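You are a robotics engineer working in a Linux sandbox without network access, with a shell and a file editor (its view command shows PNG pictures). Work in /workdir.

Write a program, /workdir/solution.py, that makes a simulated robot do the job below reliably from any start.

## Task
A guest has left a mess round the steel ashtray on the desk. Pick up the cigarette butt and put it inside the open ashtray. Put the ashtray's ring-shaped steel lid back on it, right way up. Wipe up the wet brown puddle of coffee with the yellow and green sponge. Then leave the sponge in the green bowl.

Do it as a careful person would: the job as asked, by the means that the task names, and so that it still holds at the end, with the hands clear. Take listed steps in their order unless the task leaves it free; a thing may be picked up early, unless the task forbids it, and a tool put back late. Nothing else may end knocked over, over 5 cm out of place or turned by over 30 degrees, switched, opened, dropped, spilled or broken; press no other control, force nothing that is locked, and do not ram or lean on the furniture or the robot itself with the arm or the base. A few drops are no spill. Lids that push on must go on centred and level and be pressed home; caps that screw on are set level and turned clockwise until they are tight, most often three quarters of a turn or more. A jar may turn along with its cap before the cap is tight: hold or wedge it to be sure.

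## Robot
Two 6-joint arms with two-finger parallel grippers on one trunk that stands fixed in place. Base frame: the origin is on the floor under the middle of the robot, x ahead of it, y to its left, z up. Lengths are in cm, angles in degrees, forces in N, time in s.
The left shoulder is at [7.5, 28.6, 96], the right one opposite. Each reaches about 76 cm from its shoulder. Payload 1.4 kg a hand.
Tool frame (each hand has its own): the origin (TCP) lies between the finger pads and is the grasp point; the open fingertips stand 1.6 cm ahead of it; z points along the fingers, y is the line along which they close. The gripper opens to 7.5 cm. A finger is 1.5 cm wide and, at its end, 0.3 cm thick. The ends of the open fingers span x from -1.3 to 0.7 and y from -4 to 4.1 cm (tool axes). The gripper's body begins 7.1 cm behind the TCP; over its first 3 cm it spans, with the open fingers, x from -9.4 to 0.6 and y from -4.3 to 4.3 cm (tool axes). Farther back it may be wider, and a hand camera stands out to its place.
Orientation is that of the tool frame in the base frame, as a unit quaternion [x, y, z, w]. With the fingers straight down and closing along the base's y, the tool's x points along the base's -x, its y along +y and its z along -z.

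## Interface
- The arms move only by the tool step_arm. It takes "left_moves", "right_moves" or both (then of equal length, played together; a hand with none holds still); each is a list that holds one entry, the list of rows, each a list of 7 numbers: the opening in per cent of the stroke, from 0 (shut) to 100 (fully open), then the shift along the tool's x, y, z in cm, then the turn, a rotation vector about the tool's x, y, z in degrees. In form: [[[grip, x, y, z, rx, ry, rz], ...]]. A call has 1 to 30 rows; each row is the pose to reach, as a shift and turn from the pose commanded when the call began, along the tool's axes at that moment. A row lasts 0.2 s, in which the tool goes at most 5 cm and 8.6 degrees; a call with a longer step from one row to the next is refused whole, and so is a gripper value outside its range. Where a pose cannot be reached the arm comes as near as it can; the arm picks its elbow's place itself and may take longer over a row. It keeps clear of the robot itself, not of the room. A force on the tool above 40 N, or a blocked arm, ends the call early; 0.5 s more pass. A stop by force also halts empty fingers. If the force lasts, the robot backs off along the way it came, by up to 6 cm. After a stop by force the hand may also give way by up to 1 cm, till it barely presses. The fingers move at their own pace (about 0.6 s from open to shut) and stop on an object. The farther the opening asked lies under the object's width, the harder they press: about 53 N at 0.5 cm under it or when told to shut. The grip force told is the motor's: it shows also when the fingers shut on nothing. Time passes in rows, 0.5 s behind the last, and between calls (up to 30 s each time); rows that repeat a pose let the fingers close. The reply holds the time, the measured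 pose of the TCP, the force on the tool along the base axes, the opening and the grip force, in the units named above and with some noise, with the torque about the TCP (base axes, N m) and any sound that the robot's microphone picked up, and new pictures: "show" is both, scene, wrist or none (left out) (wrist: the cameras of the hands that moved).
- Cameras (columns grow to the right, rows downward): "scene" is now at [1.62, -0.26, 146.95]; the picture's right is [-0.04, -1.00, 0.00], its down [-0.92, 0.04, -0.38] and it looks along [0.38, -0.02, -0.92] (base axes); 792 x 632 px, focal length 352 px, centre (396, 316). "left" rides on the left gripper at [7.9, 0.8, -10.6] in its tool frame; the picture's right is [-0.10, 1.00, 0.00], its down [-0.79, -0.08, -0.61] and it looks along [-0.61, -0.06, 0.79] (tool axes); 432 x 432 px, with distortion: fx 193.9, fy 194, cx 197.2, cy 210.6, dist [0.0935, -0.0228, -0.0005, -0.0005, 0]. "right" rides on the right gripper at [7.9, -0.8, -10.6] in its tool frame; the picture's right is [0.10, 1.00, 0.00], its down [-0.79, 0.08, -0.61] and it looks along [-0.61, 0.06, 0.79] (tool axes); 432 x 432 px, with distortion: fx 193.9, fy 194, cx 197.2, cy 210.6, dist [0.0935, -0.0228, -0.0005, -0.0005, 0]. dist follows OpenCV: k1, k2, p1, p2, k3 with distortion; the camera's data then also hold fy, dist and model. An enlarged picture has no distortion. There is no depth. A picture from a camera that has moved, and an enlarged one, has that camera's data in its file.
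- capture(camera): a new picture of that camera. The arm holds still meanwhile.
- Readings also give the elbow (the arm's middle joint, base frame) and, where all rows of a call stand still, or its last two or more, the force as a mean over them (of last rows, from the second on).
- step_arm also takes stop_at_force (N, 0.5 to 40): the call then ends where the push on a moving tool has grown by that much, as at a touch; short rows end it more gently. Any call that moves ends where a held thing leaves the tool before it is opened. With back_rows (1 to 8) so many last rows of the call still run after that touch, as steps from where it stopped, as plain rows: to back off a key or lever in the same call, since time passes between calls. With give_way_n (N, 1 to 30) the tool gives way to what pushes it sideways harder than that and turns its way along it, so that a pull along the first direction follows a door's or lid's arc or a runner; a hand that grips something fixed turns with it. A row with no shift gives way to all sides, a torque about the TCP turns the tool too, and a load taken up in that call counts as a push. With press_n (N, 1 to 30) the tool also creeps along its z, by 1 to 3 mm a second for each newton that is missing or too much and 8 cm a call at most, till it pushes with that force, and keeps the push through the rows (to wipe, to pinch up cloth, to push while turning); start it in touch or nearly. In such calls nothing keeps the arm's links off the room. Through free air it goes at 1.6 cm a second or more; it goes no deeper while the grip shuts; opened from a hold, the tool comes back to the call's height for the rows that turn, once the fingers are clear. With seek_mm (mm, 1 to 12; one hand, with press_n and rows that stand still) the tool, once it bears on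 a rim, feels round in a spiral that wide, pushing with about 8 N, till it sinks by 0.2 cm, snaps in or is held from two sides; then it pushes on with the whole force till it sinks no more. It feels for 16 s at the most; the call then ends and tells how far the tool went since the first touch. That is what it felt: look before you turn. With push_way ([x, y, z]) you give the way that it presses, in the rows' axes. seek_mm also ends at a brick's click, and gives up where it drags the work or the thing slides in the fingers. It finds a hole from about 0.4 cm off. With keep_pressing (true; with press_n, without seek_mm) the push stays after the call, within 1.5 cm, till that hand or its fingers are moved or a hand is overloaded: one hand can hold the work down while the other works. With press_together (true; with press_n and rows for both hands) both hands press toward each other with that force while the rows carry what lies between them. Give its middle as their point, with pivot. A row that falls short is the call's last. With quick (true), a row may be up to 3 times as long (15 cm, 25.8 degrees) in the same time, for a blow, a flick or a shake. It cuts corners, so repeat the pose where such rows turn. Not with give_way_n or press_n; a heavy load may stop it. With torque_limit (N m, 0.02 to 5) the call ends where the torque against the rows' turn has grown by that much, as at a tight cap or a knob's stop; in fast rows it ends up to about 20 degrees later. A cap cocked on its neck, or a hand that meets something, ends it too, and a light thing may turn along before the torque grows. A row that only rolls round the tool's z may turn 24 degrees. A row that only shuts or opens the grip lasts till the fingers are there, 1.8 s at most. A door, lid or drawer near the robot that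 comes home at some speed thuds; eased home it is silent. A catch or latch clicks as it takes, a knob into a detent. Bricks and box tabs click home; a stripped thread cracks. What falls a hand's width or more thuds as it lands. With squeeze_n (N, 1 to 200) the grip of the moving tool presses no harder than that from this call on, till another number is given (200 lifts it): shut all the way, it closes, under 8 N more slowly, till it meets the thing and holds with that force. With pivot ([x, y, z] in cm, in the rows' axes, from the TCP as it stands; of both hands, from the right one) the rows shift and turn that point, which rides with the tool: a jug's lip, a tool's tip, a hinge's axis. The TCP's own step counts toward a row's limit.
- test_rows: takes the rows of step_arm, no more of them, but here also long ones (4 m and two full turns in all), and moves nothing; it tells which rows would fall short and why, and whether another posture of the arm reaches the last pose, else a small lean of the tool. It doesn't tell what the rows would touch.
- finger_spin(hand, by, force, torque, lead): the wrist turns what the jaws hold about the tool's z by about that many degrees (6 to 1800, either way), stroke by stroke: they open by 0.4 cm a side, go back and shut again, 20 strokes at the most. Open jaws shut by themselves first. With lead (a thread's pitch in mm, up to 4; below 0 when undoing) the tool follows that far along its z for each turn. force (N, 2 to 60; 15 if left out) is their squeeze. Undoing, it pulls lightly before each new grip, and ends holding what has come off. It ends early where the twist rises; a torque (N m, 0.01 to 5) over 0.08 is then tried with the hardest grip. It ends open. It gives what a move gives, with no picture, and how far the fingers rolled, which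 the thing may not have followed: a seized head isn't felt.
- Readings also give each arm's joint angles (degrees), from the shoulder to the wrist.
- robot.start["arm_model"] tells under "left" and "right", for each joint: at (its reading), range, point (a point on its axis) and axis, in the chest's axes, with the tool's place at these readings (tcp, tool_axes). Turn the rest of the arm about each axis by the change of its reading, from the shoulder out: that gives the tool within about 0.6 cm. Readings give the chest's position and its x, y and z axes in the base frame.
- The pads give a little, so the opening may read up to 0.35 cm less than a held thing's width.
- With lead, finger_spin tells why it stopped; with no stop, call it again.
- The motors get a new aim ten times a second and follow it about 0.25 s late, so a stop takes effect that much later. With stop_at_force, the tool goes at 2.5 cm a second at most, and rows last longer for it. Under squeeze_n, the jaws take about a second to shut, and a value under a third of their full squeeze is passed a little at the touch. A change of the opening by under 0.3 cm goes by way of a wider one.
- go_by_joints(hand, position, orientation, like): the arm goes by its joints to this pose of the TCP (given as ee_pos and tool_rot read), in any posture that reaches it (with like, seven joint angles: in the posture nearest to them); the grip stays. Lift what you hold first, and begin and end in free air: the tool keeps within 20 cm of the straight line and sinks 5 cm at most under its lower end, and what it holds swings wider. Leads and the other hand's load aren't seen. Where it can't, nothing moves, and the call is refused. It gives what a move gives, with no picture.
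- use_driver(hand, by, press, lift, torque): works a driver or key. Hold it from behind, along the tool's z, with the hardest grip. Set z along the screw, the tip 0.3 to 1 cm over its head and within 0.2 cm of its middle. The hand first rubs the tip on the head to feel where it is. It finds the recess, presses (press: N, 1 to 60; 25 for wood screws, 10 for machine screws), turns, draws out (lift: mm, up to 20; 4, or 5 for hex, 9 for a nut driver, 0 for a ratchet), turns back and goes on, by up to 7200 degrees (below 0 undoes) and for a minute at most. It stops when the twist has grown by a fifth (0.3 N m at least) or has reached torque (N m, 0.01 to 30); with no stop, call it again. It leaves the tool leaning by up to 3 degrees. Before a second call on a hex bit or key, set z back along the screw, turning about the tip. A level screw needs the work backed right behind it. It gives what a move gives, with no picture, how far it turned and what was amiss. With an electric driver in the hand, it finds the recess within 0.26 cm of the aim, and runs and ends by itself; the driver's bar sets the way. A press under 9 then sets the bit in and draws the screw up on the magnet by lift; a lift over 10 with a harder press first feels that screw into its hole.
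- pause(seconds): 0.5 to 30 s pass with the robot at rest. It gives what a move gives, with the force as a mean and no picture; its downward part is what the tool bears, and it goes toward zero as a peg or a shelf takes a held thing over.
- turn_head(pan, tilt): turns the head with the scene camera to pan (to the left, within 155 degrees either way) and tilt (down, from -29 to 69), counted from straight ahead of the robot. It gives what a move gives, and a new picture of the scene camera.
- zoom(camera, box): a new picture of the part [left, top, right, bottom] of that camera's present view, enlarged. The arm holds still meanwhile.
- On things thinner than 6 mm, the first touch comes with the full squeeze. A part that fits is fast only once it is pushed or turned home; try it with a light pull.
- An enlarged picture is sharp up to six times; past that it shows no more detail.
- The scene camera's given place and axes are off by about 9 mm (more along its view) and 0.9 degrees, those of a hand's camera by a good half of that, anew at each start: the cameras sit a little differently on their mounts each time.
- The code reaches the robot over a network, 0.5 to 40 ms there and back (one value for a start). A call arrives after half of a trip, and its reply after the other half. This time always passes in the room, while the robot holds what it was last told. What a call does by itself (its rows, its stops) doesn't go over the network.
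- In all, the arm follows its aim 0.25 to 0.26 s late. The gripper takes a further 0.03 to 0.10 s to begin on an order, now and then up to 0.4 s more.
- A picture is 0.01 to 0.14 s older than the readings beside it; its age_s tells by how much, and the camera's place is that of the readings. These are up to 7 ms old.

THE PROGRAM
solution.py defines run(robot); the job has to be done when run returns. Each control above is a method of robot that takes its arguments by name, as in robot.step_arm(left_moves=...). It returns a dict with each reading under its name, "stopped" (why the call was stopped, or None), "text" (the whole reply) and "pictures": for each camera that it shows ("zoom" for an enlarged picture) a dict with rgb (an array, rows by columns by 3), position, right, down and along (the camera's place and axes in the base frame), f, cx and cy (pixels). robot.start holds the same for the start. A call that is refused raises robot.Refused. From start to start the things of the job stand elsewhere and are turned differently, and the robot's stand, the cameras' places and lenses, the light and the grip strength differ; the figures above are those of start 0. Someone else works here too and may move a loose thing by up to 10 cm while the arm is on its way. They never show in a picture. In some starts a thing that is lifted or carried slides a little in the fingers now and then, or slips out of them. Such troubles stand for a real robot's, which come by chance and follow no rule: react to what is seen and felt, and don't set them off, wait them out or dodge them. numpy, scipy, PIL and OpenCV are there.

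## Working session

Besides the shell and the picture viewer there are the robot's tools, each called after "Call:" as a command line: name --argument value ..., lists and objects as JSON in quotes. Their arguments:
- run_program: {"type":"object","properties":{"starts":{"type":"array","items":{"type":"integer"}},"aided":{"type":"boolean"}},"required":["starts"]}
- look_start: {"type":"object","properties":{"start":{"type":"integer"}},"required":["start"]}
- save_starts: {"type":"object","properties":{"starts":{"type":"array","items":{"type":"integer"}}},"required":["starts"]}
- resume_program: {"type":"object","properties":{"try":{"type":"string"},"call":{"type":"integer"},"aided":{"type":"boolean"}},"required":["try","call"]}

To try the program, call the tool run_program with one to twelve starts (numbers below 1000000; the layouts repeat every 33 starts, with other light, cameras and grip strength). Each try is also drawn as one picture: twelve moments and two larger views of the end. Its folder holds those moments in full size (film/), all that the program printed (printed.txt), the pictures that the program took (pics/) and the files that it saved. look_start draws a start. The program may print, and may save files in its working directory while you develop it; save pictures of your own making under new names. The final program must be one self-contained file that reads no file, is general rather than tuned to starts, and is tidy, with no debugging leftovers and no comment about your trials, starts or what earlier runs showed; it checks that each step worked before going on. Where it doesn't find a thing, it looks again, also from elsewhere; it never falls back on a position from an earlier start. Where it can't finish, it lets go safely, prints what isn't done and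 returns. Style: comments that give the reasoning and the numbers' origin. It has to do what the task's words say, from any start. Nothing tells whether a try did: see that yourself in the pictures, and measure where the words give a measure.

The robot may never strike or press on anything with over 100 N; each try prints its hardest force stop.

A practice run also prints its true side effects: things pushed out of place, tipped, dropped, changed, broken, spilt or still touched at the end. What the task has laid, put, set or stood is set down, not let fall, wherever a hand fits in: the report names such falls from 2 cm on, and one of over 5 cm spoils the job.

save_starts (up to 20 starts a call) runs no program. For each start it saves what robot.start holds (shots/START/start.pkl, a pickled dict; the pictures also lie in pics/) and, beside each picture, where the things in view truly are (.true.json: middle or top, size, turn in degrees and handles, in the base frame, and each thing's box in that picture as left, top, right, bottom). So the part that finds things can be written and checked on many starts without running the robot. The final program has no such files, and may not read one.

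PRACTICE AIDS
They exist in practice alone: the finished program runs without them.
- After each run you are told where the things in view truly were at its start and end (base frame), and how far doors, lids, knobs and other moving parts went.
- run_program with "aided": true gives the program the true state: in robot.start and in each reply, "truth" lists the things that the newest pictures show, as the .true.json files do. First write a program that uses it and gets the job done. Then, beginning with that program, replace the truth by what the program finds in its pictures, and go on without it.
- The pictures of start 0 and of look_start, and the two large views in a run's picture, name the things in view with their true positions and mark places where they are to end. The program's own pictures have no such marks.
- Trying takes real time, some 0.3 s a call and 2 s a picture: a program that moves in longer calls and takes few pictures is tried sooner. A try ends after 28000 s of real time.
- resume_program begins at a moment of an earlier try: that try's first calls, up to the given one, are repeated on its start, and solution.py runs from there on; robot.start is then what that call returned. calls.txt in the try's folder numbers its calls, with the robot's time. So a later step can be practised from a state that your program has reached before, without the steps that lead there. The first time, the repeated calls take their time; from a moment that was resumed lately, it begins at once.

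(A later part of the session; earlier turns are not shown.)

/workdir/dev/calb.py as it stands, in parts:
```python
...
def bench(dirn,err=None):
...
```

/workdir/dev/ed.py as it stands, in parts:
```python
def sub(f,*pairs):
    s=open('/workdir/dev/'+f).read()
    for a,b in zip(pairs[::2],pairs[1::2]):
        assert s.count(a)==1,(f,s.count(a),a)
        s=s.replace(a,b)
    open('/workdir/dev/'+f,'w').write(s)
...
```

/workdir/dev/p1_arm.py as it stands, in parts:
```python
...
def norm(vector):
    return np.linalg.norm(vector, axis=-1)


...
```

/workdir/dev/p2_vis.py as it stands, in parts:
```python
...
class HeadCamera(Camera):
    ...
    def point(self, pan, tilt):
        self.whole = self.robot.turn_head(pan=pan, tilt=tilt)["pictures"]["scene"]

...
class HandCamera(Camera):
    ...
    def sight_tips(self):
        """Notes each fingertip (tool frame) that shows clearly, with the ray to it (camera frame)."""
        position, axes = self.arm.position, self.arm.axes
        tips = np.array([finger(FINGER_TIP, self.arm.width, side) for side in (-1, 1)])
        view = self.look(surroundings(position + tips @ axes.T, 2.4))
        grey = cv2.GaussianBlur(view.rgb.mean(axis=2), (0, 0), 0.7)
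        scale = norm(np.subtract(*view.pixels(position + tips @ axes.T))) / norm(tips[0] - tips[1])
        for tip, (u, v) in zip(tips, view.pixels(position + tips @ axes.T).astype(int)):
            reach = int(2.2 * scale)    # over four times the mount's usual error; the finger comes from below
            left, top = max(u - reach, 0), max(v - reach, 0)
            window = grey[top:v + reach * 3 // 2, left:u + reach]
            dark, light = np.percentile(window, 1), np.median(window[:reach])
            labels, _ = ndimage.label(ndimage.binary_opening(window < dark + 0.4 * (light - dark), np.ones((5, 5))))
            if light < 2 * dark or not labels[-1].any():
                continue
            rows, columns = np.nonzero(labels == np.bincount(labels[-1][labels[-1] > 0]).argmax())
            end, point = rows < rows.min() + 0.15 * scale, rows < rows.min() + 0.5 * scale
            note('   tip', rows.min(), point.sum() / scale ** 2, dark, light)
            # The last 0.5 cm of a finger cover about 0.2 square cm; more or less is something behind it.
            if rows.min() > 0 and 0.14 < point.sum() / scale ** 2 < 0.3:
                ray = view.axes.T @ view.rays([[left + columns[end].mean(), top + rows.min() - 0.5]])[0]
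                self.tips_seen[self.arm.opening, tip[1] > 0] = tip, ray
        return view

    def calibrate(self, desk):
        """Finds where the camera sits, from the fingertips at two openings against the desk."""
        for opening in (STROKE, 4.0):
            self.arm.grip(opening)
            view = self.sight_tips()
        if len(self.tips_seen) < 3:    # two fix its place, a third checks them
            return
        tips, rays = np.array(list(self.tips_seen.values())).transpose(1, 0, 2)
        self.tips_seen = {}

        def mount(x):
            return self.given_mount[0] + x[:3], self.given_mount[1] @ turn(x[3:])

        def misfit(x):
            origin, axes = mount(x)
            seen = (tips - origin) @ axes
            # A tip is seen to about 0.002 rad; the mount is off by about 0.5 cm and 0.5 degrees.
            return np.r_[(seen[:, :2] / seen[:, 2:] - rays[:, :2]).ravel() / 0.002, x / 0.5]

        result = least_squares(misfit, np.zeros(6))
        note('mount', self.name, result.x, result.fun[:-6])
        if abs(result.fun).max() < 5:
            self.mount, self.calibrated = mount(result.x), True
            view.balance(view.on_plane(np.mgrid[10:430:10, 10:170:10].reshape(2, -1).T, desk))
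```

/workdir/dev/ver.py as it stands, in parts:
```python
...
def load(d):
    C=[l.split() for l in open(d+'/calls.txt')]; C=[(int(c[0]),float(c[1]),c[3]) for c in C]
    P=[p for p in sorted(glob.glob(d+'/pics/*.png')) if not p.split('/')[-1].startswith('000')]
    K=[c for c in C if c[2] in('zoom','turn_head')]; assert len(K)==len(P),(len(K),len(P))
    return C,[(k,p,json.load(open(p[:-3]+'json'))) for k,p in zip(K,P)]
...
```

```bash
cd /workdir/dev; sed -n 331,640p p4*.py
```

```text
        off = (seen.foot - hand.position - hand.axes @ grasp) @ lid.axes
        note('lid off', off)
        if norm(off[:2]) > 1 or off[2] < -0.7:    # the skirt is 0.9 cm high
            raise Trouble("the fingers did not get round the lid's ring")
        hand.take(seen, 0, self.SQUEEZE, 2.5, 3.9)
        hand.move(hand.position + 2 * UP, pace=0.8)
        hand.check_load()
        return hand

    def turn_over(self, giver):
        """Holds an upturned lid up on edge, so that the other hand can pinch the ring's far side from the top."""
        things, (taker,) = self.desk.without(LID), set(self.desk.hands) - {giver}
        giver.park(things)
        taker.calibrate(things)
        # Headings of 30 degrees in the lid's plane keep both wrists within their ranges.
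        on_edge, (offset, axes) = turn([-90 * giver.side, 0, 0]), giver.carrying(np.zeros(3), 30 * giver.side)
        giver.travel([45, 0, DESK + 18] + on_edge @ offset, on_edge @ axes, things)
        giver.check_load()
        lid = Thing(LID, giver.held.crown - giver.camera.shift + taker.camera.shift, on_edge.T)
        grasp = TIPS + [0, self.RING * np.sign(giver.load.foot[1]), 0]

        def before(gap):
            axes = levelling(lid.axes[:, 2]).T @ tool_axes(30 * taker.side, 26)
            return lid.foot + gap * lid.axes[:, 2] - axes @ grasp, axes

        try:
            taker.opening = taker.gape = 5.2
            taker.travel(*before(14), things)
            taker.move(*before(8), pace=1.5)
            for gap, unsure in ((4, 2), (2.2, 0.8), (0.2, 0.4), (0.2, 0.4)):
                lid = taker.camera.measure(lid, unsure, unsure, 1 + 3 * unsure)
                if not (lid and lid.shape is LID):
                    raise Trouble("the other hand does not see the lid's top")
                note('handover', (before(gap)[0] - taker.position) @ lid.axes)
                taker.move(*before(gap), pace=0.6)
                taker.settle(*before(gap), within=0.25)
            taker.take(lid, 0, self.SQUEEZE, 2.5, 3.9)
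        finally:
            spare = giver if taker.load else taker
            spare.release()
            spare.move(spare.position + [0, 8 * spare.side, 0], pace=1)
            spare.park(things)
        self.upturned = False
        taker.park(things)
        taker.check_load()
        taker.put_down(things)

    def off_centre(self, hand, unsure):
        """How far the held lid is off the ashtray's axis; None if the head does not see it.

        The lid hides the rim from the hand's camera, but the head has seen the rim and now sees the lid.
        """
        guess = hand.held.moved(-hand.camera.shift)
        found = self.desk.head.measure(guess, unsure, 0.3, 1)
        if found is None:
            return None
        found = self.desk.head.slid_to(found, guess.foot[2])
        hand.camera.shift = hand.held.crown - found.crown
        note('offset', found.foot - self.desk[ASHTRAY].foot, 'was', guess.foot - self.desk[ASHTRAY].foot)
        return apart(found, self.desk[ASHTRAY])

    def act(self):
        desk = self.desk
        hand, self.placed = desk.holder(LID), False
        if not hand:
            hand = self.pick()
            if hand.load.shape is UPTURNED:
                return self.turn_over(hand)
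            if apart(desk[LID], desk[ASHTRAY]) < LID.radius + ASHTRAY.radius - 1:
                return    # it has hidden the ashtray, which therefore needs a fresh look first
        yaw, _ = choose(ways_to_hold(hand, [desk[ASHTRAY].foot + SEAT * UP], desk.without(ASHTRAY, BUTT, PUDDLE)))

        def over_rim(gap):
            return hand.carrying(desk[ASHTRAY].crown + hand.camera.shift + gap * UP, yaw)

        hand.travel(*over_rim(3.8), desk.without(), pace=2)
        hand.check_load()
        self.off_centre(hand, 1.2)
        hand.move(*over_rim(3.2), pace=0.6)
        height = hand.camera.shift[2]
        hand.sight(desk[ASHTRAY], 0.6)
        # This look and the earlier one at the lid tell the height equally well.
        hand.camera.shift[2] = (hand.camera.shift[2] + height) / 2
        ashtray = desk.head.measure(desk[ASHTRAY], 0.6, 0.05, 0.3, [hand.held.moved(-hand.camera.shift)])
        if ashtray and apart(ashtray, desk[ASHTRAY]) > 0.25:
            desk.things[ASHTRAY] = desk.head.slid_to(ashtray, DESK)
        self.off_centre(hand, 0.6)
        hand.move(*over_rim(self.HOVER), pace=0.5)
        hand.check_load()
        for _ in range(4):    # the lid has about 0.3 cm of play on the rim
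            if (self.off_centre(hand, 0.4) or norm((hand.position - over_rim(0)[0])[:2])) < 0.15:
                break
            hand.settle(*over_rim(self.HOVER), within=0.1)
        position, axes = over_rim(SEAT - ASHTRAY.height)
        hand.move(position, axes, pace=0.25)
        note('down', hand.position - position, hand.force)
        hand.move(position - 0.6 * UP, axes, pace=0.25)    # presses it home with a few newtons
        note('down', hand.position - position, hand.force)
        self.placed = hand.load.shape is LID
        hand.release()
        hand.move(hand.position + 4 * UP, axes, pace=1)


class SpongeStep(Step):
    BITE = 1.3    # the fingertips' height over the sponge's underside, so that they stay off the desk
    PITCHES = range(0, 30, 4)    # pitching the hand up lets it reach farther

    def grasps(self):
        """Ways to grip the sponge across, at a lean that also reaches the puddle and the bowl."""
        desk, things = self.desk, self.desk.without(SPONGE, PUDDLE)

        def strain(foot, pitch):
            axes = tool_axes(hand.azimuth(foot), lean + pitch)
            return hand.strain(foot + self.BITE * UP - axes @ TIPS, axes) + (pitch / 12) ** 2

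        for hand, lean in product(desk.hands, range(10, 47, 3)):
            later = min(strain(desk[BOWL].crown + 4 * UP, pitch) for pitch in self.PITCHES)
            if PUDDLE in self.needs:
                later += strain(desk[PUDDLE].foot + 2 * heading(hand.azimuth(desk[PUDDLE].foot)), 0)
            for yaw in (desk[SPONGE].yaw, desk[SPONGE].yaw + 180):
                axes = tool_axes(yaw, lean)
                now = hand.cost(desk[SPONGE].foot + self.BITE * UP - axes @ TIPS, axes, STROKE, things)
                yield now + later + (lean / 60) ** 2, hand, yaw, lean

    def pick(self):
        sponge = self.desk[SPONGE]
        hand, yaw, lean = choose(self.grasps())
        axes = tool_axes(yaw, lean)
        note('plan sponge', hand.name, lean, hand.joints_for(sponge.foot - axes @ TIPS, axes))
        hand.approach(sponge.foot + 8 * UP - axes @ TIPS, axes, STROKE, self.desk.without())
        for height, unsure in ((5.2, 1.2), (4.2, 0.4)):
            seen = hand.sight(sponge, unsure, level=True)
            sponge = Thing(SPONGE, sponge.foot, seen.axes)
            axes = tool_axes(yaw + wrap(seen.yaw - yaw, 180), lean)
            position = seen.foot - axes @ TIPS
            hand.move(position + height * UP, axes, pace=1)
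        hand.settle(position + 4.0 * UP, axes, 0.3)
        hand.move(position + 2.6 * UP, axes, pace=0.6)
        hand.lower(position + self.BITE * UP, axes)
        seen = hand.sight(sponge, 0.4)
        off = seen.foot - hand.tips
        note('sponge off', off)
        if norm(off[:2]) > 1.2 or off[2] < -self.BITE - 0.6:
            raise Trouble("the fingers did not get round the sponge")
        hand.take(sponge.moved(hand.camera.shift), 3.6, 20, 3.0, 5.5)    # squeezed so far, it holds with 8 N
        hand.move(hand.position + 2.5 * UP, pace=0.8)
        return hand


class Wipe(SpongeStep):
    name, needs = "the coffee is not wiped up", (SPONGE, PUDDLE, BOWL)
    dry = False

    def is_done(self):
        return self.dry

    def patterns(self, hand, wet, margin):
        """For each heading, the two lanes of strokes that bring the wet points farthest under the sponge.

        Strokes run across the sponge's length, and stop this margin short of other things.
        """
        things, parts = self.desk.without(PUDDLE), hand.parts(hand.width)
        run_up = 2 if margin >= 2 else 4.5    # in a tight place, a stroke may have room on one side only

        def is_free(foot):
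            position = frame @ foot + offset
            return gaps(position + parts @ axes.T, things).min() > margin and hand.strain(position, axes) < 6

        for aside in range(-60, 61, 15):
            yaw = hand.azimuth(wet.mean(axis=0)) + aside
            frame, (offset, axes) = turn(yaw * UP), hand.carrying(np.zeros(3), yaw)
            spots, lanes = wet @ frame, []
            low, high = spots.min(axis=0), spots.max(axis=0)
            for along in np.arange(low[0] - 4, high[0] + 4, 0.5):
                feet = [[along, across, DESK] for across in np.arange(low[1] - run_up, high[1] + run_up + 0.4, 0.5)]
                runs = [list(run) for free, run in groupby(feet, is_free) if free]
                lanes += [np.array([run[0], run[-1]]) for run in runs if len(run) > 4]
            if lanes:
                off_lane = np.array([abs(spots - np.clip(spots, *lane))[:, :2] for lane in lanes])
                inside = ([SPONGE.length / 2, SPONGE.width / 2] - off_lane).min(axis=2)
                missed = np.exp(-np.maximum(inside, 0) ** 2 / 3)    # the sponge's outermost centimetre takes up little
                left = np.minimum(missed[:, None], missed).mean(axis=2)
                ends = np.array([lanes[i] for i in np.unravel_index(left.argmin(), left.shape)]) @ frame.T
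                strain = max(hand.strain(foot + offset, axes) for foot in ends.reshape(-1, 3))
                yield 30 * left.min() + strain + (aside / 60) ** 2, yaw, ends

    def wipe(self, hand, wet, margin):
        yaw, lanes = choose(self.patterns(hand, wet, margin))
        note('lanes', margin, len(wet), wet.mean(axis=0), yaw, lanes[..., :2].ravel())
        offset, axes = hand.carrying(hand.camera.shift, yaw)
        hand.travel(lanes[0][0] + offset + 2.5 * UP, axes, self.desk.without())
        hand.move(lanes[0][0] + offset + 1.5 * UP, axes, pace=1)
        if not hand.lower(lanes[0][0] + offset - 2.5 * UP, axes, step=0.4):
            raise Trouble("the sponge did not meet the desk")
        depth = hand.command[0][2] - 0.3    # the soft arm then presses with about 4 N
        lag, stray = 0.5, 0.8 * heading(yaw)
        for ends in lanes:
            for start, end in (ends, ends[::-1]) * 2:
                # Drag leaves the sponge behind its command, and pressing pushes it outward,
                # so each stroke makes up for what the last one missed.
                way = (end - start) / norm(end - start)
                aim = at_height(end + offset + lag * way - stray, depth)
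                stroke = np.linspace(hand.command[0], aim, int(norm(aim - hand.command[0]) / 1.3) + 2)[1:]
                hand.play([hand.joints_for(point, axes) for point in stroke], rest=0)
                lag = np.clip((aim - hand.position) @ way, 0, 2.5)
                stray = np.clip((hand.position - aim) @ heading(yaw), 0, 2) * heading(yaw)
                note('  stroke', lag, hand.position - end - offset, hand.force)
        hand.move(hand.position + 3 * UP, axes, pace=1)

    def act(self):
        hand, wet = self.desk.holder(SPONGE) or self.pick(), self.desk.spill
        self.wipe(hand, wet, 2)    # the first round leaves a film too faint to rely on seeing
        # While coffee is left the margin shrinks, so that at last a thing at its edge is brushed a little aside.
        for margin in (2, 1.3, 0.6, 0, -0.5, -1, -1, -1.5):
            self.wipe(hand, wet, margin)
            hand.park(self.desk.without())
            wet = self.desk.coffee_left()
            self.dry = len(wet) < 3    # a point or two of the grid are grain
            if self.dry:
                return
        self.hopeless = True    # more would only shove that thing out of its place


class StowSponge(SpongeStep):
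    name, needs = "the sponge is not in the bowl", (SPONGE, BOWL)

    def is_done(self):
        """Its green top shows in the middle of the bowl's opening."""
        if self.desk.holder(SPONGE):
            return False
        sponge = self.desk.head.slid_to(self.desk[SPONGE], DESK + BOWL.height - SPONGE.height)
        note('sponge in?', sponge.foot - self.desk[BOWL].foot)
        return apart(sponge, self.desk[BOWL]) < 2

    def act(self):
        hand, bowl = self.desk.holder(SPONGE) or self.pick(), self.desk[BOWL]
        feet = [bowl.crown + 4 * UP, bowl.crown - 4 * UP]
        yaw, pitch = choose(ways_to_hold(hand, feet, self.desk.without(BOWL), self.PITCHES))

        def over_rim(gap):
            return hand.carrying(bowl.crown + hand.camera.shift + gap * UP, yaw, pitch)

        hand.travel(*over_rim(4), self.desk.without())
        hand.sight(bowl, 1.2)
        hand.move(*over_rim(3.2), pace=1)
        hand.sight(bowl, 0.3)
        position, axes = over_rim(1.5)
        hand.move(position, axes, pace=0.6)
        hand.settle(position, axes, within=0.25)
        hand.move(*over_rim(0), pace=0.4)
        # The sponge's corners slide down the wall. Deeper than this, the opened fingers would meet the rim.
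        position[2] = (bowl.crown + hand.camera.shift - axes @ TIPS)[2] + 2.5 * axes[2, 2]
        hand.lower(position, axes, force=5, step=0.4)
        note('stowed', pitch, hand.held.foot - hand.camera.shift - bowl.foot, hand.position - position)
        if hand.position[2] > position[2] + 1.5:
            raise Trouble("the sponge caught on the bowl's rim")
        hand.release()
        hand.move(hand.position + 6 * UP, pace=0.6)


def achieve(step, robot, goes=15):
    """Does the step until a fresh look shows it done. Each slip, or thing moved by someone else, costs a go."""
    desk = step.desk
    for go in range(goes + 1):
        try:
            desk.empty_hands(but=step.needs)
            desk.survey(step.needs)
            if step.is_done() or step.hopeless or go == goes:
                desk.fresh = True
                return step.is_done()
            step.act()
        except (Trouble, robot.Refused) as trouble:
            note('TROUBLE', trouble)
            with suppress(Trouble, robot.Refused):
                for hand in desk.hands:
                    if not hand.parked:
                        hand.recover()
                if go % 5 == 4 or isinstance(trouble, OutOfReach):    # the way a thing is held may be what is wrong
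                    desk.empty_hands()
        desk.fresh = False
    return False


def run(robot):
    """Takes the steps in their order. One that cannot be done is told, and the rest still leave the desk tidier."""
    desk = Desk(robot)
    steps = [BinButt(desk), PutLidOn(desk), Wipe(desk), StowSponge(desk)]
    undone = []
    for step in steps + [steps[1]]:    # the lid is checked once more, as the sponge has worked next to it
        if step not in undone and not achieve(step, robot):
            undone.append(step)
            print("Not done:", step.name)
    with suppress(Trouble, robot.Refused):
        desk.empty_hands()
```

```bash
cd /workdir/dev; cat ed.py; cat final.py; cat build.sh; cat > calv.py <<'EOF'
import pickle,sys,cv2,numpy as np
S=pickle.load(open('calset.pkl','rb'))
rows=[]
for s,h,st,P in S:
    if (int(s),h) in [(112,'left'),(74,'left'),(46,'left'),(41,'left'),(13,'left'),(58,'right')]:
        ims=[cv2.imdecode(q['png'],1)[...,::-1].copy() for _,q in P[0]]
        for im in ims: cv2.putText(im,f'{s} {h}',(5,20),0,.6,(0,0,255),1)
        rows.append(np.hstack([cv2.resize(i,(300,300)) for i in ims]))
cv2.imwrite('a.png',np.vstack([np.hstack(rows[i:i+2]) for i in range(0,len(rows)-1,2)]))
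EOF
python3 calv.py; time python3 calb.py
```

```text
def sub(f,*pairs):
    s=open('/workdir/dev/'+f).read()
    for a,b in zip(pairs[::2],pairs[1::2]):
        assert s.count(a)==1,(f,s.count(a),a)
        s=s.replace(a,b)
    open('/workdir/dev/'+f,'w').write(s)
def between(f,a,b,new):
    s=open('/workdir/dev/'+f).read(); assert s.count(a)==1,(f,s.count(a),a)
    i=s.index(a); j=s.index(b,i) if b else len(s)
    open('/workdir/dev/'+f,'w').write(s[:i]+new+s[j:])
import re,subprocess
s=''.join(open('/workdir/dev/'+f).read() for f in ('p0_doc.py','p1_arm.py','p2_vis.py','p3_hand.py','p4_job.py'))
s=s.replace("        if 4 < patch.area < 300:\n            note(","            note(")
s=''.join(l for l in s.splitlines(True) if not re.match(r'\s+(note|show)\(',l))
assert 'note(' not in s and 'show(' not in s
open('/workdir/solution.py','w').write(s)
compile(s,'s','exec')
print(len(s.splitlines()),'lines; over 120:',sum(len(l)>120 for l in s.splitlines()),'max',max(map(len,s.splitlines())))
cd /workdir/dev; cat p1_arm.py p2_vis.py p3_hand.py p4_job.py $1 log.py > ../solution.py; python3 -m py_compile ../solution.py
ok 168 164 169 diff [0. 0. 0.] [0.   0.   0.01] [0.01 0.01 0.03]
('58', 'left') (True, 0) (True, 0) [ 0.4   0.37 -0.14] [0.64, 0.23, 0.23, 0.19]
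('58', 'right') (False, 4) (True, 0) [ 0.98 -0.14  0.55] [0.19, 0.26, 0.17, 0.21]
('138', 'left') (True, 1) (True, 1) [ 0.31 -0.13 -1.  ] [0.39, 0.37, 0.21, 0.21, 0.24, 0.25, 0.21, 0.21]
('112', 'left') (True, 0) (False, 0) [0. 0. 0.] [0.53, 0.24, 0.36, 0.2]
('107', 'left') (True, 0) (True, 0) [-0.46 -0.21  0.39] [0.67, 0.27, 0.24, 0.22]
('103', 'left') (True, 0) (True, 0) [-0.04 -0.16  0.54] [0.45, 0.18, 0.24, 0.2]
('101', 'right') (True, 0) (True, 0) [-0.07  0.47 -0.6 ] [0.26, 0.62, 0.21, 0.21]
('79', 'left') (True, 2) (True, 0) [-0.12  0.26  0.09] [0.41, 0.25, 0.29, 0.21]
('74', 'left') (True, 0) (False, 0) [0. 0. 0.] [0.75, 0.25, 0.46, 0.21]
('70', 'left') (True, 0) (True, 0) [-0.12  0.01  0.7 ] [0.37, 0.19, 0.23, 0.19]
('48', 'right') (True, 1) (True, 1) [-0.28  0.12  0.33] [0.26, 1.05, 0.22, 0.42, 0.26, 0.26, 0.22, 0.23]
('46', 'left') (True, 0) (False, 0) [0. 0. 0.] [0.71, 0.25, 0.29, 0.2]
('41', 'left') (True, 0) (False, 0) [0. 0. 0.] [0.65, 0.29, 0.31, 0.23]
('39', 'left') (True, 0) (True, 0) [-0.8   0.47  0.85] [0.32, 0.25, 0.26, 0.22]
('35', 'right') (True, 0) (True, 0) [-0.04  0.09  0.12] [0.26, 0.47, 0.2, 0.22]
('33', 'left') (True, 0) (True, 0) [ 0.22 -0.1   0.23] [0.4, 0.25, 0.22, 0.2]
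('13', 'left') (True, 0) (False, 0) [0. 0. 0.] [0.47, 0.25, 0.29, 0.21]
('8', 'left') (True, 0) (True, 0) [ 0.   -0.53  0.18] [0.93, 0.29, 0.21, 0.21]
('2', 'right') (True, 0) (True, 0) [-0.19  0.14  0.84] [0.27, 0.39, 0.2, 0.23]
('6', 'left') (True, 1) (True, 1) [-0.21  0.31  0.57] [0.34, 0.29, 0.24, 0.21, 0.28, 0.25, 0.25, 0.21]
[0.17 0.18 0.19 0.24 0.29]
0.5 old5 158 [0.08 0.09 0.12] 
0.5 . 164 [0.07 0.1  0.06] [(('112', 'left'), array([0., 0., 0.]), [0.45, 0.25, 0.33, 0.21]), (('74', 'left'), array([0., 0., 0.]), [0.7, 0.25, 0.42, 0.2]), (('46', 'left'), array([0., 0., 0.]), [0.76, 0.25, 0.25, 0.19]), (('13', 'left'), array([0., 0., 0.]), [0.54, 0.24, 0.27, 0.19])]
0.8 old5 127 [0.14 0.19 0.59] 
0.8 . 158 [0.12 0.11 0.1 ] [(('74', 'left'), array([0., 0., 0.]), [0.67, 0.25, 0.42, 0.21]), (('50', 'left'), array([0., 0., 0.]), [0.16, 0.19, 0.12]), (('75', 'right'), array([0., 0., 0.]), [0.18, 0.1, 0.13, 0.08]), (('71', 'right'), array([0., 0., 0.]), [0.17, 0.14, 0.13, 0.13])]
real	0m25.526s
user	0m23.571s
sys	0m1.511s
```

View /workdir/dev/a.png

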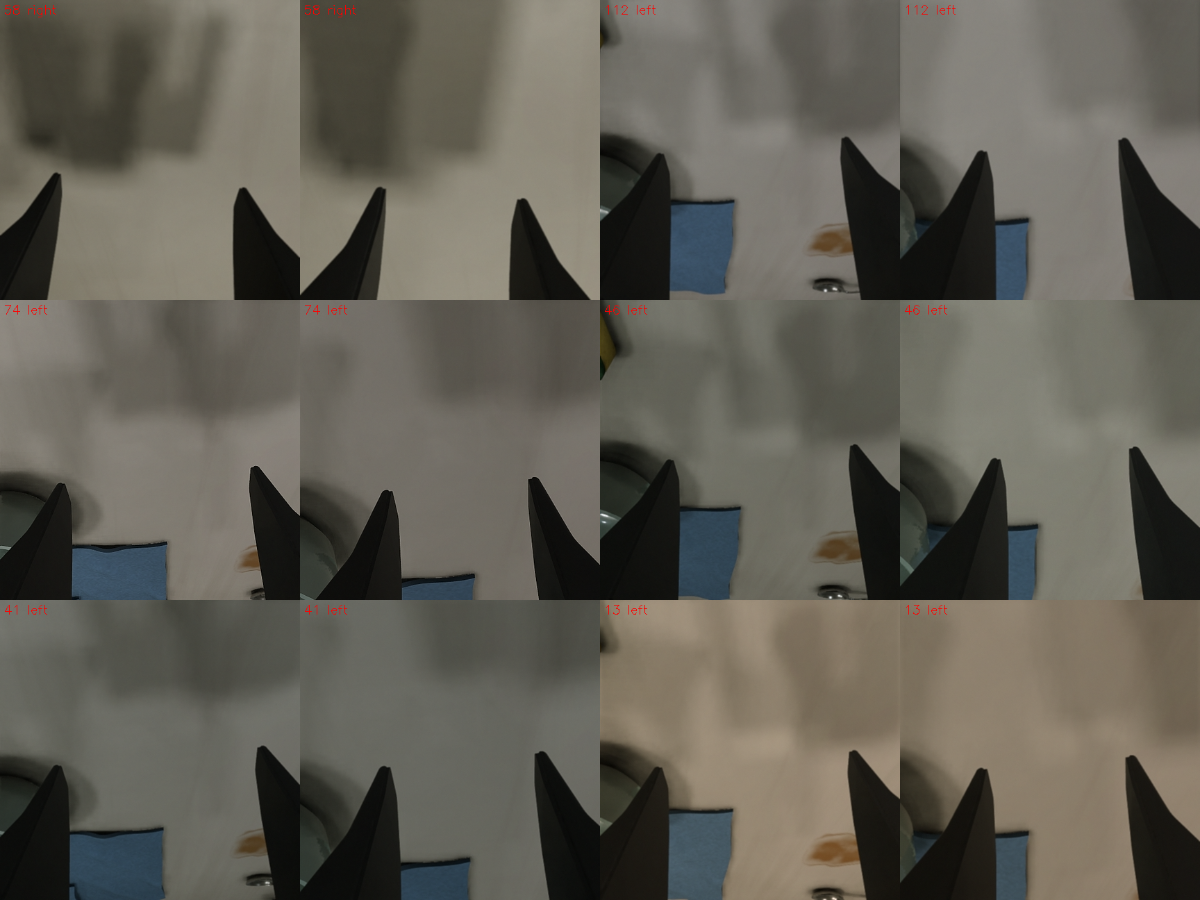

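```bash
cd /workdir/dev; python3 - <<'EOF'
from ed import *
sub('p2_vis.py',
"""            rows, columns = np.nonzero(labels == np.bincount(labels[-1][labels[-1] > 0]).argmax())
""",
"""            shape = labels == np.bincount(labels[-1][labels[-1] > 0]).argmax()
            # A dark thing behind the finger joins its shape, but does not end in so narrow a peak.
            peak = ndimage.white_tophat(np.maximum.accumulate(shape).sum(axis=0), int(scale), mode="nearest").argmax()
            rows, columns = np.nonzero(shape & (abs(np.arange(shape.shape[1]) - peak) < 0.7 * scale))
""")
EOF
python3 calb.py
```

```text
ok 168 168 169 diff [0. 0. 0.] [0.   0.   0.01] [0.02 0.01 0.03]
('58', 'right') (False, 4) (True, 0) [ 0.98 -0.14  0.55] [0.19, 0.26, 0.17, 0.21]
('138', 'left') (True, 1) (True, 1) [ 0.31 -0.13 -1.  ] [0.3, 0.31, 0.21, 0.21, 0.24, 0.25, 0.21, 0.21]
('112', 'left') (True, 0) (False, 0) [0. 0. 0.] [0.27, 0.24, 0.23, 0.2]
('79', 'left') (True, 2) (True, 1) [-0.13  0.27  0.11] [0.23, 0.25, 0.24, 0.21, 0.36, 0.25, 0.25, 0.21]
('74', 'left') (True, 0) (True, 0) [ 0.52 -0.2   0.78] [0.37, 0.25, 0.22, 0.21]
('48', 'right') (True, 1) (True, 0) [-0.28  0.13  0.36] [0.26, 0.6, 0.22, 0.28]
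('46', 'left') (True, 0) (True, 0) [ 0.34 -0.28 -0.41] [0.35, 0.25, 0.21, 0.2]
('41', 'left') (True, 0) (True, 0) [-0.44 -0.34  1.04] [0.44, 0.29, 0.23, 0.23]
('2', 'right') (True, 0) (True, 0) [-0.19  0.14  0.84] [0.27, 0.31, 0.2, 0.23]
('6', 'left') (True, 1) (True, 1) [-0.21  0.31  0.57] [0.3, 0.34, 0.24, 0.21, 0.28, 0.25, 0.25, 0.21]
[0.14 0.18 0.19 0.24 0.29]
0.5 old5 158 [0.08 0.09 0.12] 
0.5 . 166 [0.07 0.1  0.06] [(('112', 'left'), array([0., 0., 0.]), [0.26, 0.25, 0.23, 0.21]), (('46', 'left'), array([0., 0., 0.]), [0.34, 0.25, 0.24, 0.19]), (('6', 'left'), array([0., 0., 0.]), [0.2, 0.22, 0.08, 0.12])]
0.8 old5 127 [0.14 0.19 0.59] 
0.8 . 158 [0.12 0.11 0.1 ] [(('112', 'left'), array([0., 0., 0.]), [0.2, 0.24, 0.22, 0.2]), (('50', 'left'), array([0., 0., 0.]), [0.16, 0.19, 0.12]), (('75', 'right'), array([0., 0., 0.]), [0.18, 0.1, 0.13, 0.08]), (('71', 'right'), array([0., 0., 0.]), [0.17, 0.14, 0.13, 0.13])]
```

```bash
cd /workdir/dev; python3 ver.py 035
```

```text
32 surveys 5 pauses []
54 surveys 5 pauses []
56 surveys 5 pauses []
57 surveys 6 pauses [(24, 23.3)]
58 surveys 33 pauses [(42, 37.9), (77, 72.7), (112, 106.9), (147, 141.1), (182, 175.1), (217, 210.5), (252, 244.5), (287, 279.2), (322, 313.7), (357, 349.0), (392, 383.5), (427, 417.9), (462, 452.6), (497, 487.3), (532, 522.2), (567, 558.4), (601, 594.3), (635, 629.4), (669, 664.5), (703, 699.4), (737, 734.1), (771, 769.3), (805, 804.5), (839, 839.8), (873, 875.2), (907, 910.9), (941, 945.2), (975, 979.9), (1009, 1014.5), (1043, 1049.2)]
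59 surveys 5 pauses []
60 surveys 5 pauses []
61 surveys 5 pauses []
62 surveys 5 pauses []
63 surveys 5 pauses []
88 surveys 5 pauses []
171 surveys 5 pauses []
```

View /workdir/dev/ver.png

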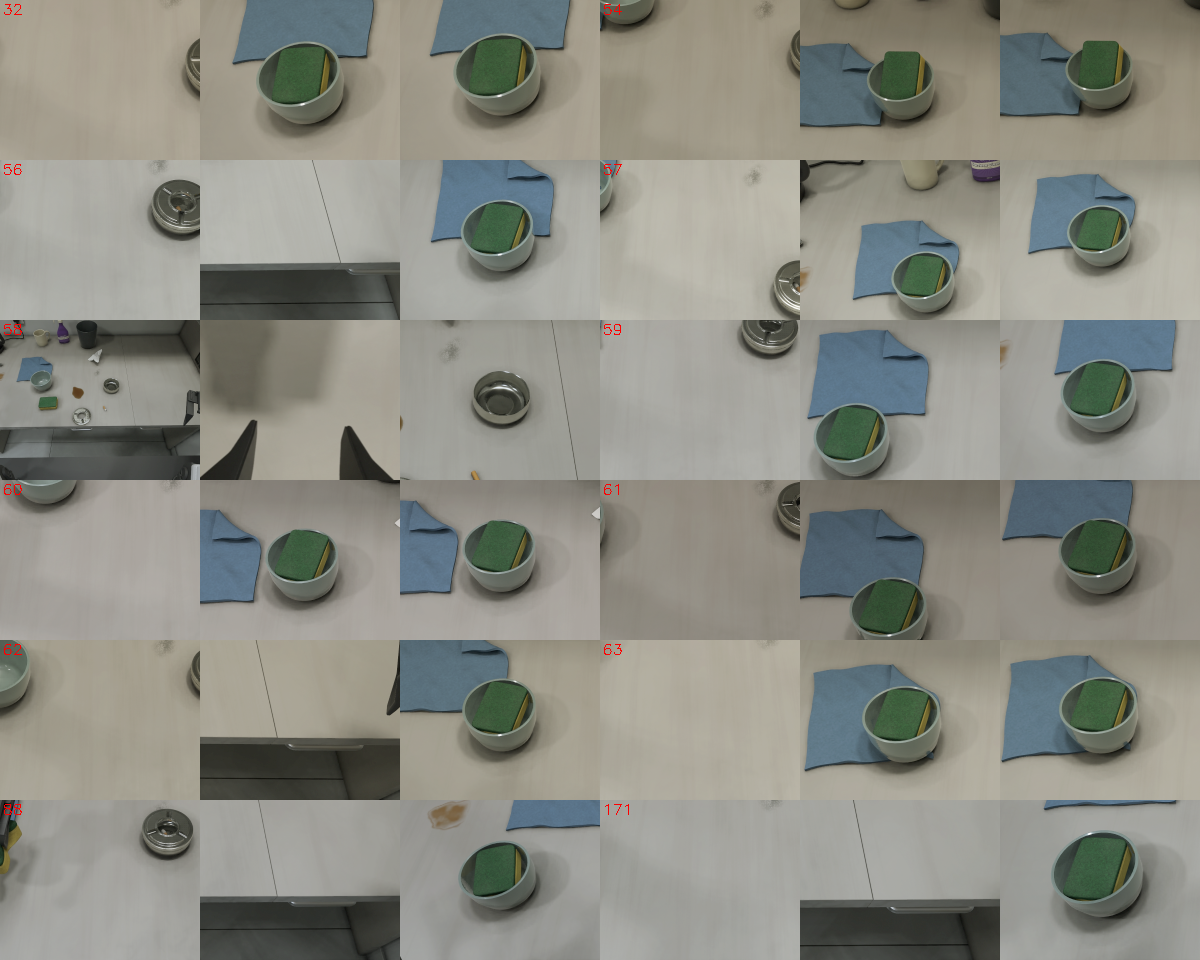

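```bash
cd /workdir/dev; cat > calb2.py <<'EOF'
exec(open('calb.py').read().split("A,B=bench")[0])
B=bench('.')
for h in ('left','right'):
    X=np.array([v[4][-4:] for k,v in B.items() if k[1]==h and v[0] and len(v[4])%4==0])
    M=np.array([v[3] for k,v in B.items() if k[1]==h and v[0] and len(v[4])%4==0])
    print(h,len(X),'\n',np.percentile(X,[0,5,50,95,100],axis=0),'\nmount sd',M.std(0),abs(M).max(0))
EOF
python3 calb2.py
```

```text
left 82 
 [[0.14 0.18 0.2  0.18]
 [0.25 0.23 0.21 0.19]
 [0.27 0.25 0.23 0.21]
 [0.3  0.28 0.26 0.23]
 [0.44 0.29 0.26 0.24]] 
mount sd [0.45 0.28 0.55] [1.43 0.68 1.33]
right 86 
 [[0.19 0.24 0.17 0.21]
 [0.2  0.25 0.18 0.21]
 [0.25 0.27 0.2  0.23]
 [0.28 0.3  0.22 0.25]
 [0.29 0.6  0.23 0.28]] 
mount sd [0.44 0.31 0.51] [1.13 0.91 1.34]
```

```bash
cd /workdir/dev; python3 - <<'EOF'
from ed import *
sub('p2_vis.py',
"""            # The last 0.5 cm of a finger cover about 0.2 square cm; more or less is something behind it.
            if rows.min() > 0 and 0.14 < point.sum() / scale ** 2 < 0.3:
""",
"""            # The last 0.5 cm of a finger cover 0.2 to 0.3 square cm; more or less is something behind it.
            if rows.min() > 0 and 0.13 < point.sum() / scale ** 2 < 0.34:
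""",
"""        result = least_squares(misfit, np.zeros(6))
""",
"""        result = least_squares(misfit, np.zeros(6), loss="soft_l1", f_scale=2)
""",
"""        if abs(result.fun).max() < 5:
""",
"""        if abs(result.fun).max() < 5:
""")
EOF
python3 calb.py; sed -i 's/, loss="soft_l1", f_scale=2//' p2_vis.py; echo; python3 calb.py
```

```text
ok 168 167 169 diff [-0.  0.  0.] [0.01 0.   0.01] [0.03 0.02 0.05]
('58', 'right') (False, 4) (True, 0) [ 0.99 -0.14  0.55] [0.19, 0.26, 0.17, 0.21]
('138', 'left') (True, 1) (True, 1) [ 0.3  -0.13 -1.01] [0.3, 0.31, 0.21, 0.21, 0.24, 0.25, 0.21, 0.21]
('112', 'left') (True, 0) (False, 0) [0. 0. 0.] [0.27, 0.24, 0.23, 0.2]
('79', 'left') (True, 2) (True, 1) [-0.13  0.27  0.11] [0.23, 0.25, 0.24, 0.21, 0.36, 0.25, 0.25, 0.21]
('74', 'left') (True, 0) (True, 0) [ 0.52 -0.2   0.79] [0.37, 0.25, 0.22, 0.21]
('48', 'right') (True, 1) (True, 0) [-0.29  0.13  0.36] [0.26, 0.6, 0.22, 0.28]
('46', 'left') (True, 0) (True, 0) [ 0.34 -0.29 -0.41] [0.35, 0.25, 0.21, 0.2]
('41', 'left') (True, 0) (True, 0) [-0.44 -0.34  1.05] [0.44, 0.29, 0.23, 0.23]
('13', 'left') (True, 0) (False, 0) [0. 0. 0.] [0.14, 0.25, 0.23, 0.21]
('2', 'right') (True, 0) (True, 0) [-0.2   0.15  0.87] [0.27, 0.31, 0.2, 0.23]
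('6', 'left') (True, 1) (True, 1) [-0.21  0.31  0.57] [0.3, 0.34, 0.24, 0.21, 0.28, 0.25, 0.25, 0.21]
[0.14 0.18 0.19 0.24 0.29]
0.5 old5 158 [0.09 0.09 0.12] 
0.5 . 166 [0.05 0.05 0.03] [(('112', 'left'), array([0., 0., 0.]), [0.26, 0.25, 0.23, 0.21]), (('46', 'left'), array([0., 0., 0.]), [0.34, 0.25, 0.24, 0.19]), (('6', 'left'), array([0., 0., 0.]), [0.2, 0.22, 0.08, 0.12])]
0.8 old5 127 [0.14 0.19 0.59] 
0.8 . 161 [0.06 0.12 0.09] [(('112', 'left'), array([0., 0., 0.]), [0.2, 0.24, 0.22, 0.2]), (('50', 'left'), array([0., 0., 0.]), [0.16, 0.19, 0.12]), (('75', 'right'), array([0., 0., 0.]), [0.18, 0.1, 0.13, 0.08]), (('46', 'left'), array([0., 0., 0.]), [0.3, 0.24, 0.26, 0.2])]

ok 168 167 169 diff [-0.  0.  0.] [0.   0.   0.01] [0.02 0.02 0.05]
('58', 'right') (False, 4) (True, 0) [ 0.98 -0.14  0.55] [0.19, 0.26, 0.17, 0.21]
('138', 'left') (True, 1) (True, 1) [ 0.31 -0.13 -1.  ] [0.3, 0.31, 0.21, 0.21, 0.24, 0.25, 0.21, 0.21]
('112', 'left') (True, 0) (False, 0) [0. 0. 0.] [0.27, 0.24, 0.23, 0.2]
('79', 'left') (True, 2) (True, 1) [-0.13  0.27  0.11] [0.23, 0.25, 0.24, 0.21, 0.36, 0.25, 0.25, 0.21]
('74', 'left') (True, 0) (True, 0) [ 0.52 -0.2   0.78] [0.37, 0.25, 0.22, 0.21]
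('48', 'right') (True, 1) (True, 0) [-0.28  0.13  0.36] [0.26, 0.6, 0.22, 0.28]
('46', 'left') (True, 0) (True, 0) [ 0.34 -0.28 -0.41] [0.35, 0.25, 0.21, 0.2]
('41', 'left') (True, 0) (True, 0) [-0.44 -0.34  1.04] [0.44, 0.29, 0.23, 0.23]
('13', 'left') (True, 0) (False, 0) [0. 0. 0.] [0.14, 0.25, 0.23, 0.21]
('2', 'right') (True, 0) (True, 0) [-0.2   0.15  0.87] [0.27, 0.31, 0.2, 0.23]
('6', 'left') (True, 1) (True, 1) [-0.21  0.31  0.57] [0.3, 0.34, 0.24, 0.21, 0.28, 0.25, 0.25, 0.21]
[0.14 0.18 0.19 0.24 0.29]
0.5 old5 158 [0.09 0.09 0.12] 
0.5 . 166 [0.07 0.1  0.04] [(('112', 'left'), array([0., 0., 0.]), [0.26, 0.25, 0.23, 0.21]), (('46', 'left'), array([0., 0., 0.]), [0.34, 0.25, 0.24, 0.19]), (('6', 'left'), array([0., 0., 0.]), [0.2, 0.22, 0.08, 0.12])]
0.8 old5 127 [0.14 0.19 0.59] 
0.8 . 161 [0.12 0.19 0.09] [(('112', 'left'), array([0., 0., 0.]), [0.2, 0.24, 0.22, 0.2]), (('50', 'left'), array([0., 0., 0.]), [0.16, 0.19, 0.12]), (('75', 'right'), array([0., 0., 0.]), [0.18, 0.1, 0.13, 0.08]), (('46', 'left'), array([0., 0., 0.]), [0.3, 0.24, 0.26, 0.2])]
```

```bash
cd /workdir/dev; python3 - <<'EOF'
from ed import *
sub('p2_vis.py',
"""        result = least_squares(misfit, np.zeros(6))
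""",
"""        result = least_squares(misfit, np.zeros(6), loss="soft_l1")    # so one mistaken tip does little harm
""",
"""        if abs(result.fun).max() < 5:
""",
"""        if (norm(result.fun[:-6].reshape(-1, 2)) < 5).sum() >= 3:
""")
EOF
python3 calb.py
```

```text
ok 168 167 169 diff [-0.  0.  0.] [0.01 0.01 0.01] [0.04 0.03 0.05]
('58', 'right') (False, 4) (True, 0) [ 1.   -0.14  0.56] [0.19, 0.26, 0.17, 0.21]
('138', 'left') (True, 1) (True, 1) [ 0.3  -0.13 -1.02] [0.3, 0.31, 0.21, 0.21, 0.24, 0.25, 0.21, 0.21]
('112', 'left') (True, 0) (False, 0) [0. 0. 0.] [0.27, 0.24, 0.23, 0.2]
('79', 'left') (True, 2) (True, 1) [-0.13  0.27  0.11] [0.23, 0.25, 0.24, 0.21, 0.36, 0.25, 0.25, 0.21]
('74', 'left') (True, 0) (True, 0) [ 0.53 -0.2   0.8 ] [0.37, 0.25, 0.22, 0.21]
('48', 'right') (True, 1) (True, 0) [-0.29  0.13  0.36] [0.26, 0.6, 0.22, 0.28]
('46', 'left') (True, 0) (True, 0) [ 0.34 -0.29 -0.41] [0.35, 0.25, 0.21, 0.2]
('41', 'left') (True, 0) (True, 0) [-0.44 -0.35  1.05] [0.44, 0.29, 0.23, 0.23]
('13', 'left') (True, 0) (False, 0) [0. 0. 0.] [0.14, 0.25, 0.23, 0.21]
('2', 'right') (True, 0) (True, 0) [-0.2   0.15  0.88] [0.27, 0.31, 0.2, 0.23]
('6', 'left') (True, 1) (True, 1) [-0.21  0.31  0.57] [0.3, 0.34, 0.24, 0.21, 0.28, 0.25, 0.25, 0.21]
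[0.14 0.18 0.19 0.24 0.29]
0.5 old5 158 [0.1  0.09 0.12] 
0.5 . 167 [0.6  0.2  0.75] [(('112', 'left'), array([0., 0., 0.]), [0.26, 0.25, 0.23, 0.21]), (('6', 'left'), array([0., 0., 0.]), [0.2, 0.22, 0.08, 0.12])]
0.8 old5 127 [0.14 0.2  0.58] 
0.8 . 163 [0.84 0.3  1.08] [(('112', 'left'), array([0., 0., 0.]), [0.2, 0.24, 0.22, 0.2]), (('50', 'left'), array([0., 0., 0.]), [0.16, 0.19, 0.12]), (('75', 'right'), array([0., 0., 0.]), [0.18, 0.1, 0.13, 0.08]), (('41', 'left'), array([0., 0., 0.]), [0.45, 0.29, 0.14, 0.22])]
```

```bash
cd /workdir/dev; python3 - <<'EOF'
from ed import *
sub('p2_vis.py',
"""        result = least_squares(misfit, np.zeros(6), loss="soft_l1")    # so one mistaken tip does little harm
""",
"""        result = least_squares(misfit, np.zeros(6))
""",
"""        if (norm(result.fun[:-6].reshape(-1, 2)) < 5).sum() >= 3:
""",
"""        if abs(result.fun).max() < 5:
""",
"0.13 < point","0.15 < point")
EOF
python3 calb.py | grep -v '^(' | cut -c1-150; sh build.sh; cat moves.py; cat res.py; cat log.py
```

```text
ok 168 168 169 diff [-0.  0.  0.] [0.   0.   0.01] [0.02 0.02 0.05]
[0.14 0.18 0.19 0.24 0.29]
0.5 old5 158 [0.09 0.09 0.12] 
0.5 . 166 [0.07 0.1  0.04] [(('112', 'left'), array([0., 0., 0.]), [0.26, 0.25, 0.23, 0.21]), (('46', 'left'), array([0., 0., 0.]), [0.34, 0.25, 0.24,
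0.8 old5 127 [0.14 0.19 0.59] 
0.8 . 160 [0.12 0.11 0.09] [(('112', 'left'), array([0., 0., 0.]), [0.2, 0.24, 0.22, 0.2]), (('50', 'left'), array([0., 0., 0.]), [0.16, 0.19, 0.12]),
import sys,pickle,numpy as np
np.set_printoptions(precision=1,suppress=True)
def moves(run,names=('corner ashtray','slop bowl'),least=.25,a=0,b=9999):
    L=pickle.load(open(f'/workdir/runs/{run}/log.pkl','rb')); T={}; ee=None
    for i,(n,k,r) in enumerate(L):
        if 'left_ee_pos' in r: ee=(np.array(r['left_ee_pos']),np.array(r['right_ee_pos']))
        for t in r.get('truth') or []:
            if t['name'] in names:
                o=T.get(t['name']); c=np.array(t['centre'])
                if o and np.linalg.norm(c-o[1])>least and a<=i<=b: print(f'  {run} {o[0]}->{i}',t['name'].split()[-1],o[1],c,t.get('tilt'),*ee)
                T[t['name']]=(i,c)
if __name__=='__main__':
    if len(sys.argv)>2 and sys.argv[2].isdigit(): moves(sys.argv[1],('corner ashtray','slop bowl','sponge','corner ashtray lid','cigarette butt'),.25,int(sys.argv[2]),int(sys.argv[3]))
    else:
        for r in sys.argv[1:]: moves(r)
import sys,glob,pickle,numpy as np,re
for d in sorted(glob.glob('/workdir/runs/%s_*'%sys.argv[1]),key=lambda d:int(d.split('start')[1])):
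    T=[re.sub(r'stopped in row \d+ \(\w+ hand\): |; the commanded.*','',l.strip().replace('TROUBLE ',''))[:50] for l in open(d+'/notes.txt') if 'TROUBLE' in l or 'PRINT' in l or 'Error' in l]
    print(d[14:],'; '.join(T[:14]))


_run = run
def overlay(view, thing):
    P,T=thing.shape.outline(thing.axes.T@(view.origin-thing.foot)); uv=view.pixels(thing.foot+P@thing.axes.T)*2+.5
    im=cv2.resize((255*(view.rgb[:,:,::-1]/255.)**.7).astype('uint8'),None,fx=2,fy=2,interpolation=cv2.INTER_CUBIC)
    cs=cv2.findContours(view.hidden,cv2.RETR_LIST,cv2.CHAIN_APPROX_SIMPLE)[0]; cv2.drawContours(im,[c*2 for c in cs],-1,(255,128,0),2)
    for u in np.clip(uv,-5000,5000): cv2.circle(im,(int(round(u[0])),int(round(u[1]))),3,(0,0,255),-1)
    cv2.putText(im,'%.2f'%thing.score,(im.shape[1]-160,50),0,1.8,(0,255,0),3)
    return im
def run(robot):
    import pickle, traceback, builtins, time
    log=[('start',{},robot.start)]; out=open('notes.txt','w'); fits=[]; truth={}
    np.set_printoptions(precision=2,suppress=True,linewidth=200)
    names={id(UPTURNED):'corner ashtray lid',id(LID):'corner ashtray lid',id(ASHTRAY):'corner ashtray',id(BOWL):'slop bowl',id(SPONGE):'sponge',id(BUTT):'cigarette butt'}
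    class P:
        start=robot.start; Refused=robot.Refused
        def __getattr__(s,n):
            def f(**k):
                r=getattr(robot,n)(**k); log.append((n,k,r))
                for t in r.get('truth') or []: truth[t['name']]=t
                return r
            return f
    def note(*a): builtins.print(len(log)-1,*[round(float(x),2) if isinstance(x,(float,np.floating)) else x for x in a],file=out,flush=True)
    def pr(*a): note('PRINT',*a); builtins.print(*a)
    def show(view,thing,guess,prior):
        n=names[id(thing.shape)]; t=truth.get(n)
        note('  fit',len(fits),n.split()[-1],'hand' if view.rgb.shape[1]==432 else 'head',thing.foot,'n',np.degrees(thing.axes[:2,2]),'d',thing.foot-guess.foot,'s',thing.score,*(('true',t['centre'],t.get('tilt')) if t else ()))
        cv2.imwrite('fit%03d.jpg'%len(fits),overlay(view,thing),[1,80])
        fits.append(dict(call=len(log)-1,name=n,origin=view.origin,axes=view.axes,white=view.white.copy(),hidden=cv2.imencode('.png',view.hidden)[1],guess=(guess.foot,guess.axes),prior=prior,result=(thing.foot,thing.axes,thing.score),truth=t))
    globals().update(note=note,print=pr,show=show)
    try: _run(P())
    except Exception as e: note(traceback.format_exc()); builtins.print('CRASH',repr(e))
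    finally:
        note('cpu',time.process_time())
        for n,k,r in log:
            for p in r.get('pictures',{}).values(): p['png']=cv2.imencode('.png',p.pop('rgb'))[1]
        pickle.dump(log,open('log.pkl','wb')); pickle.dump(fits,open('fits.pkl','wb'))
```

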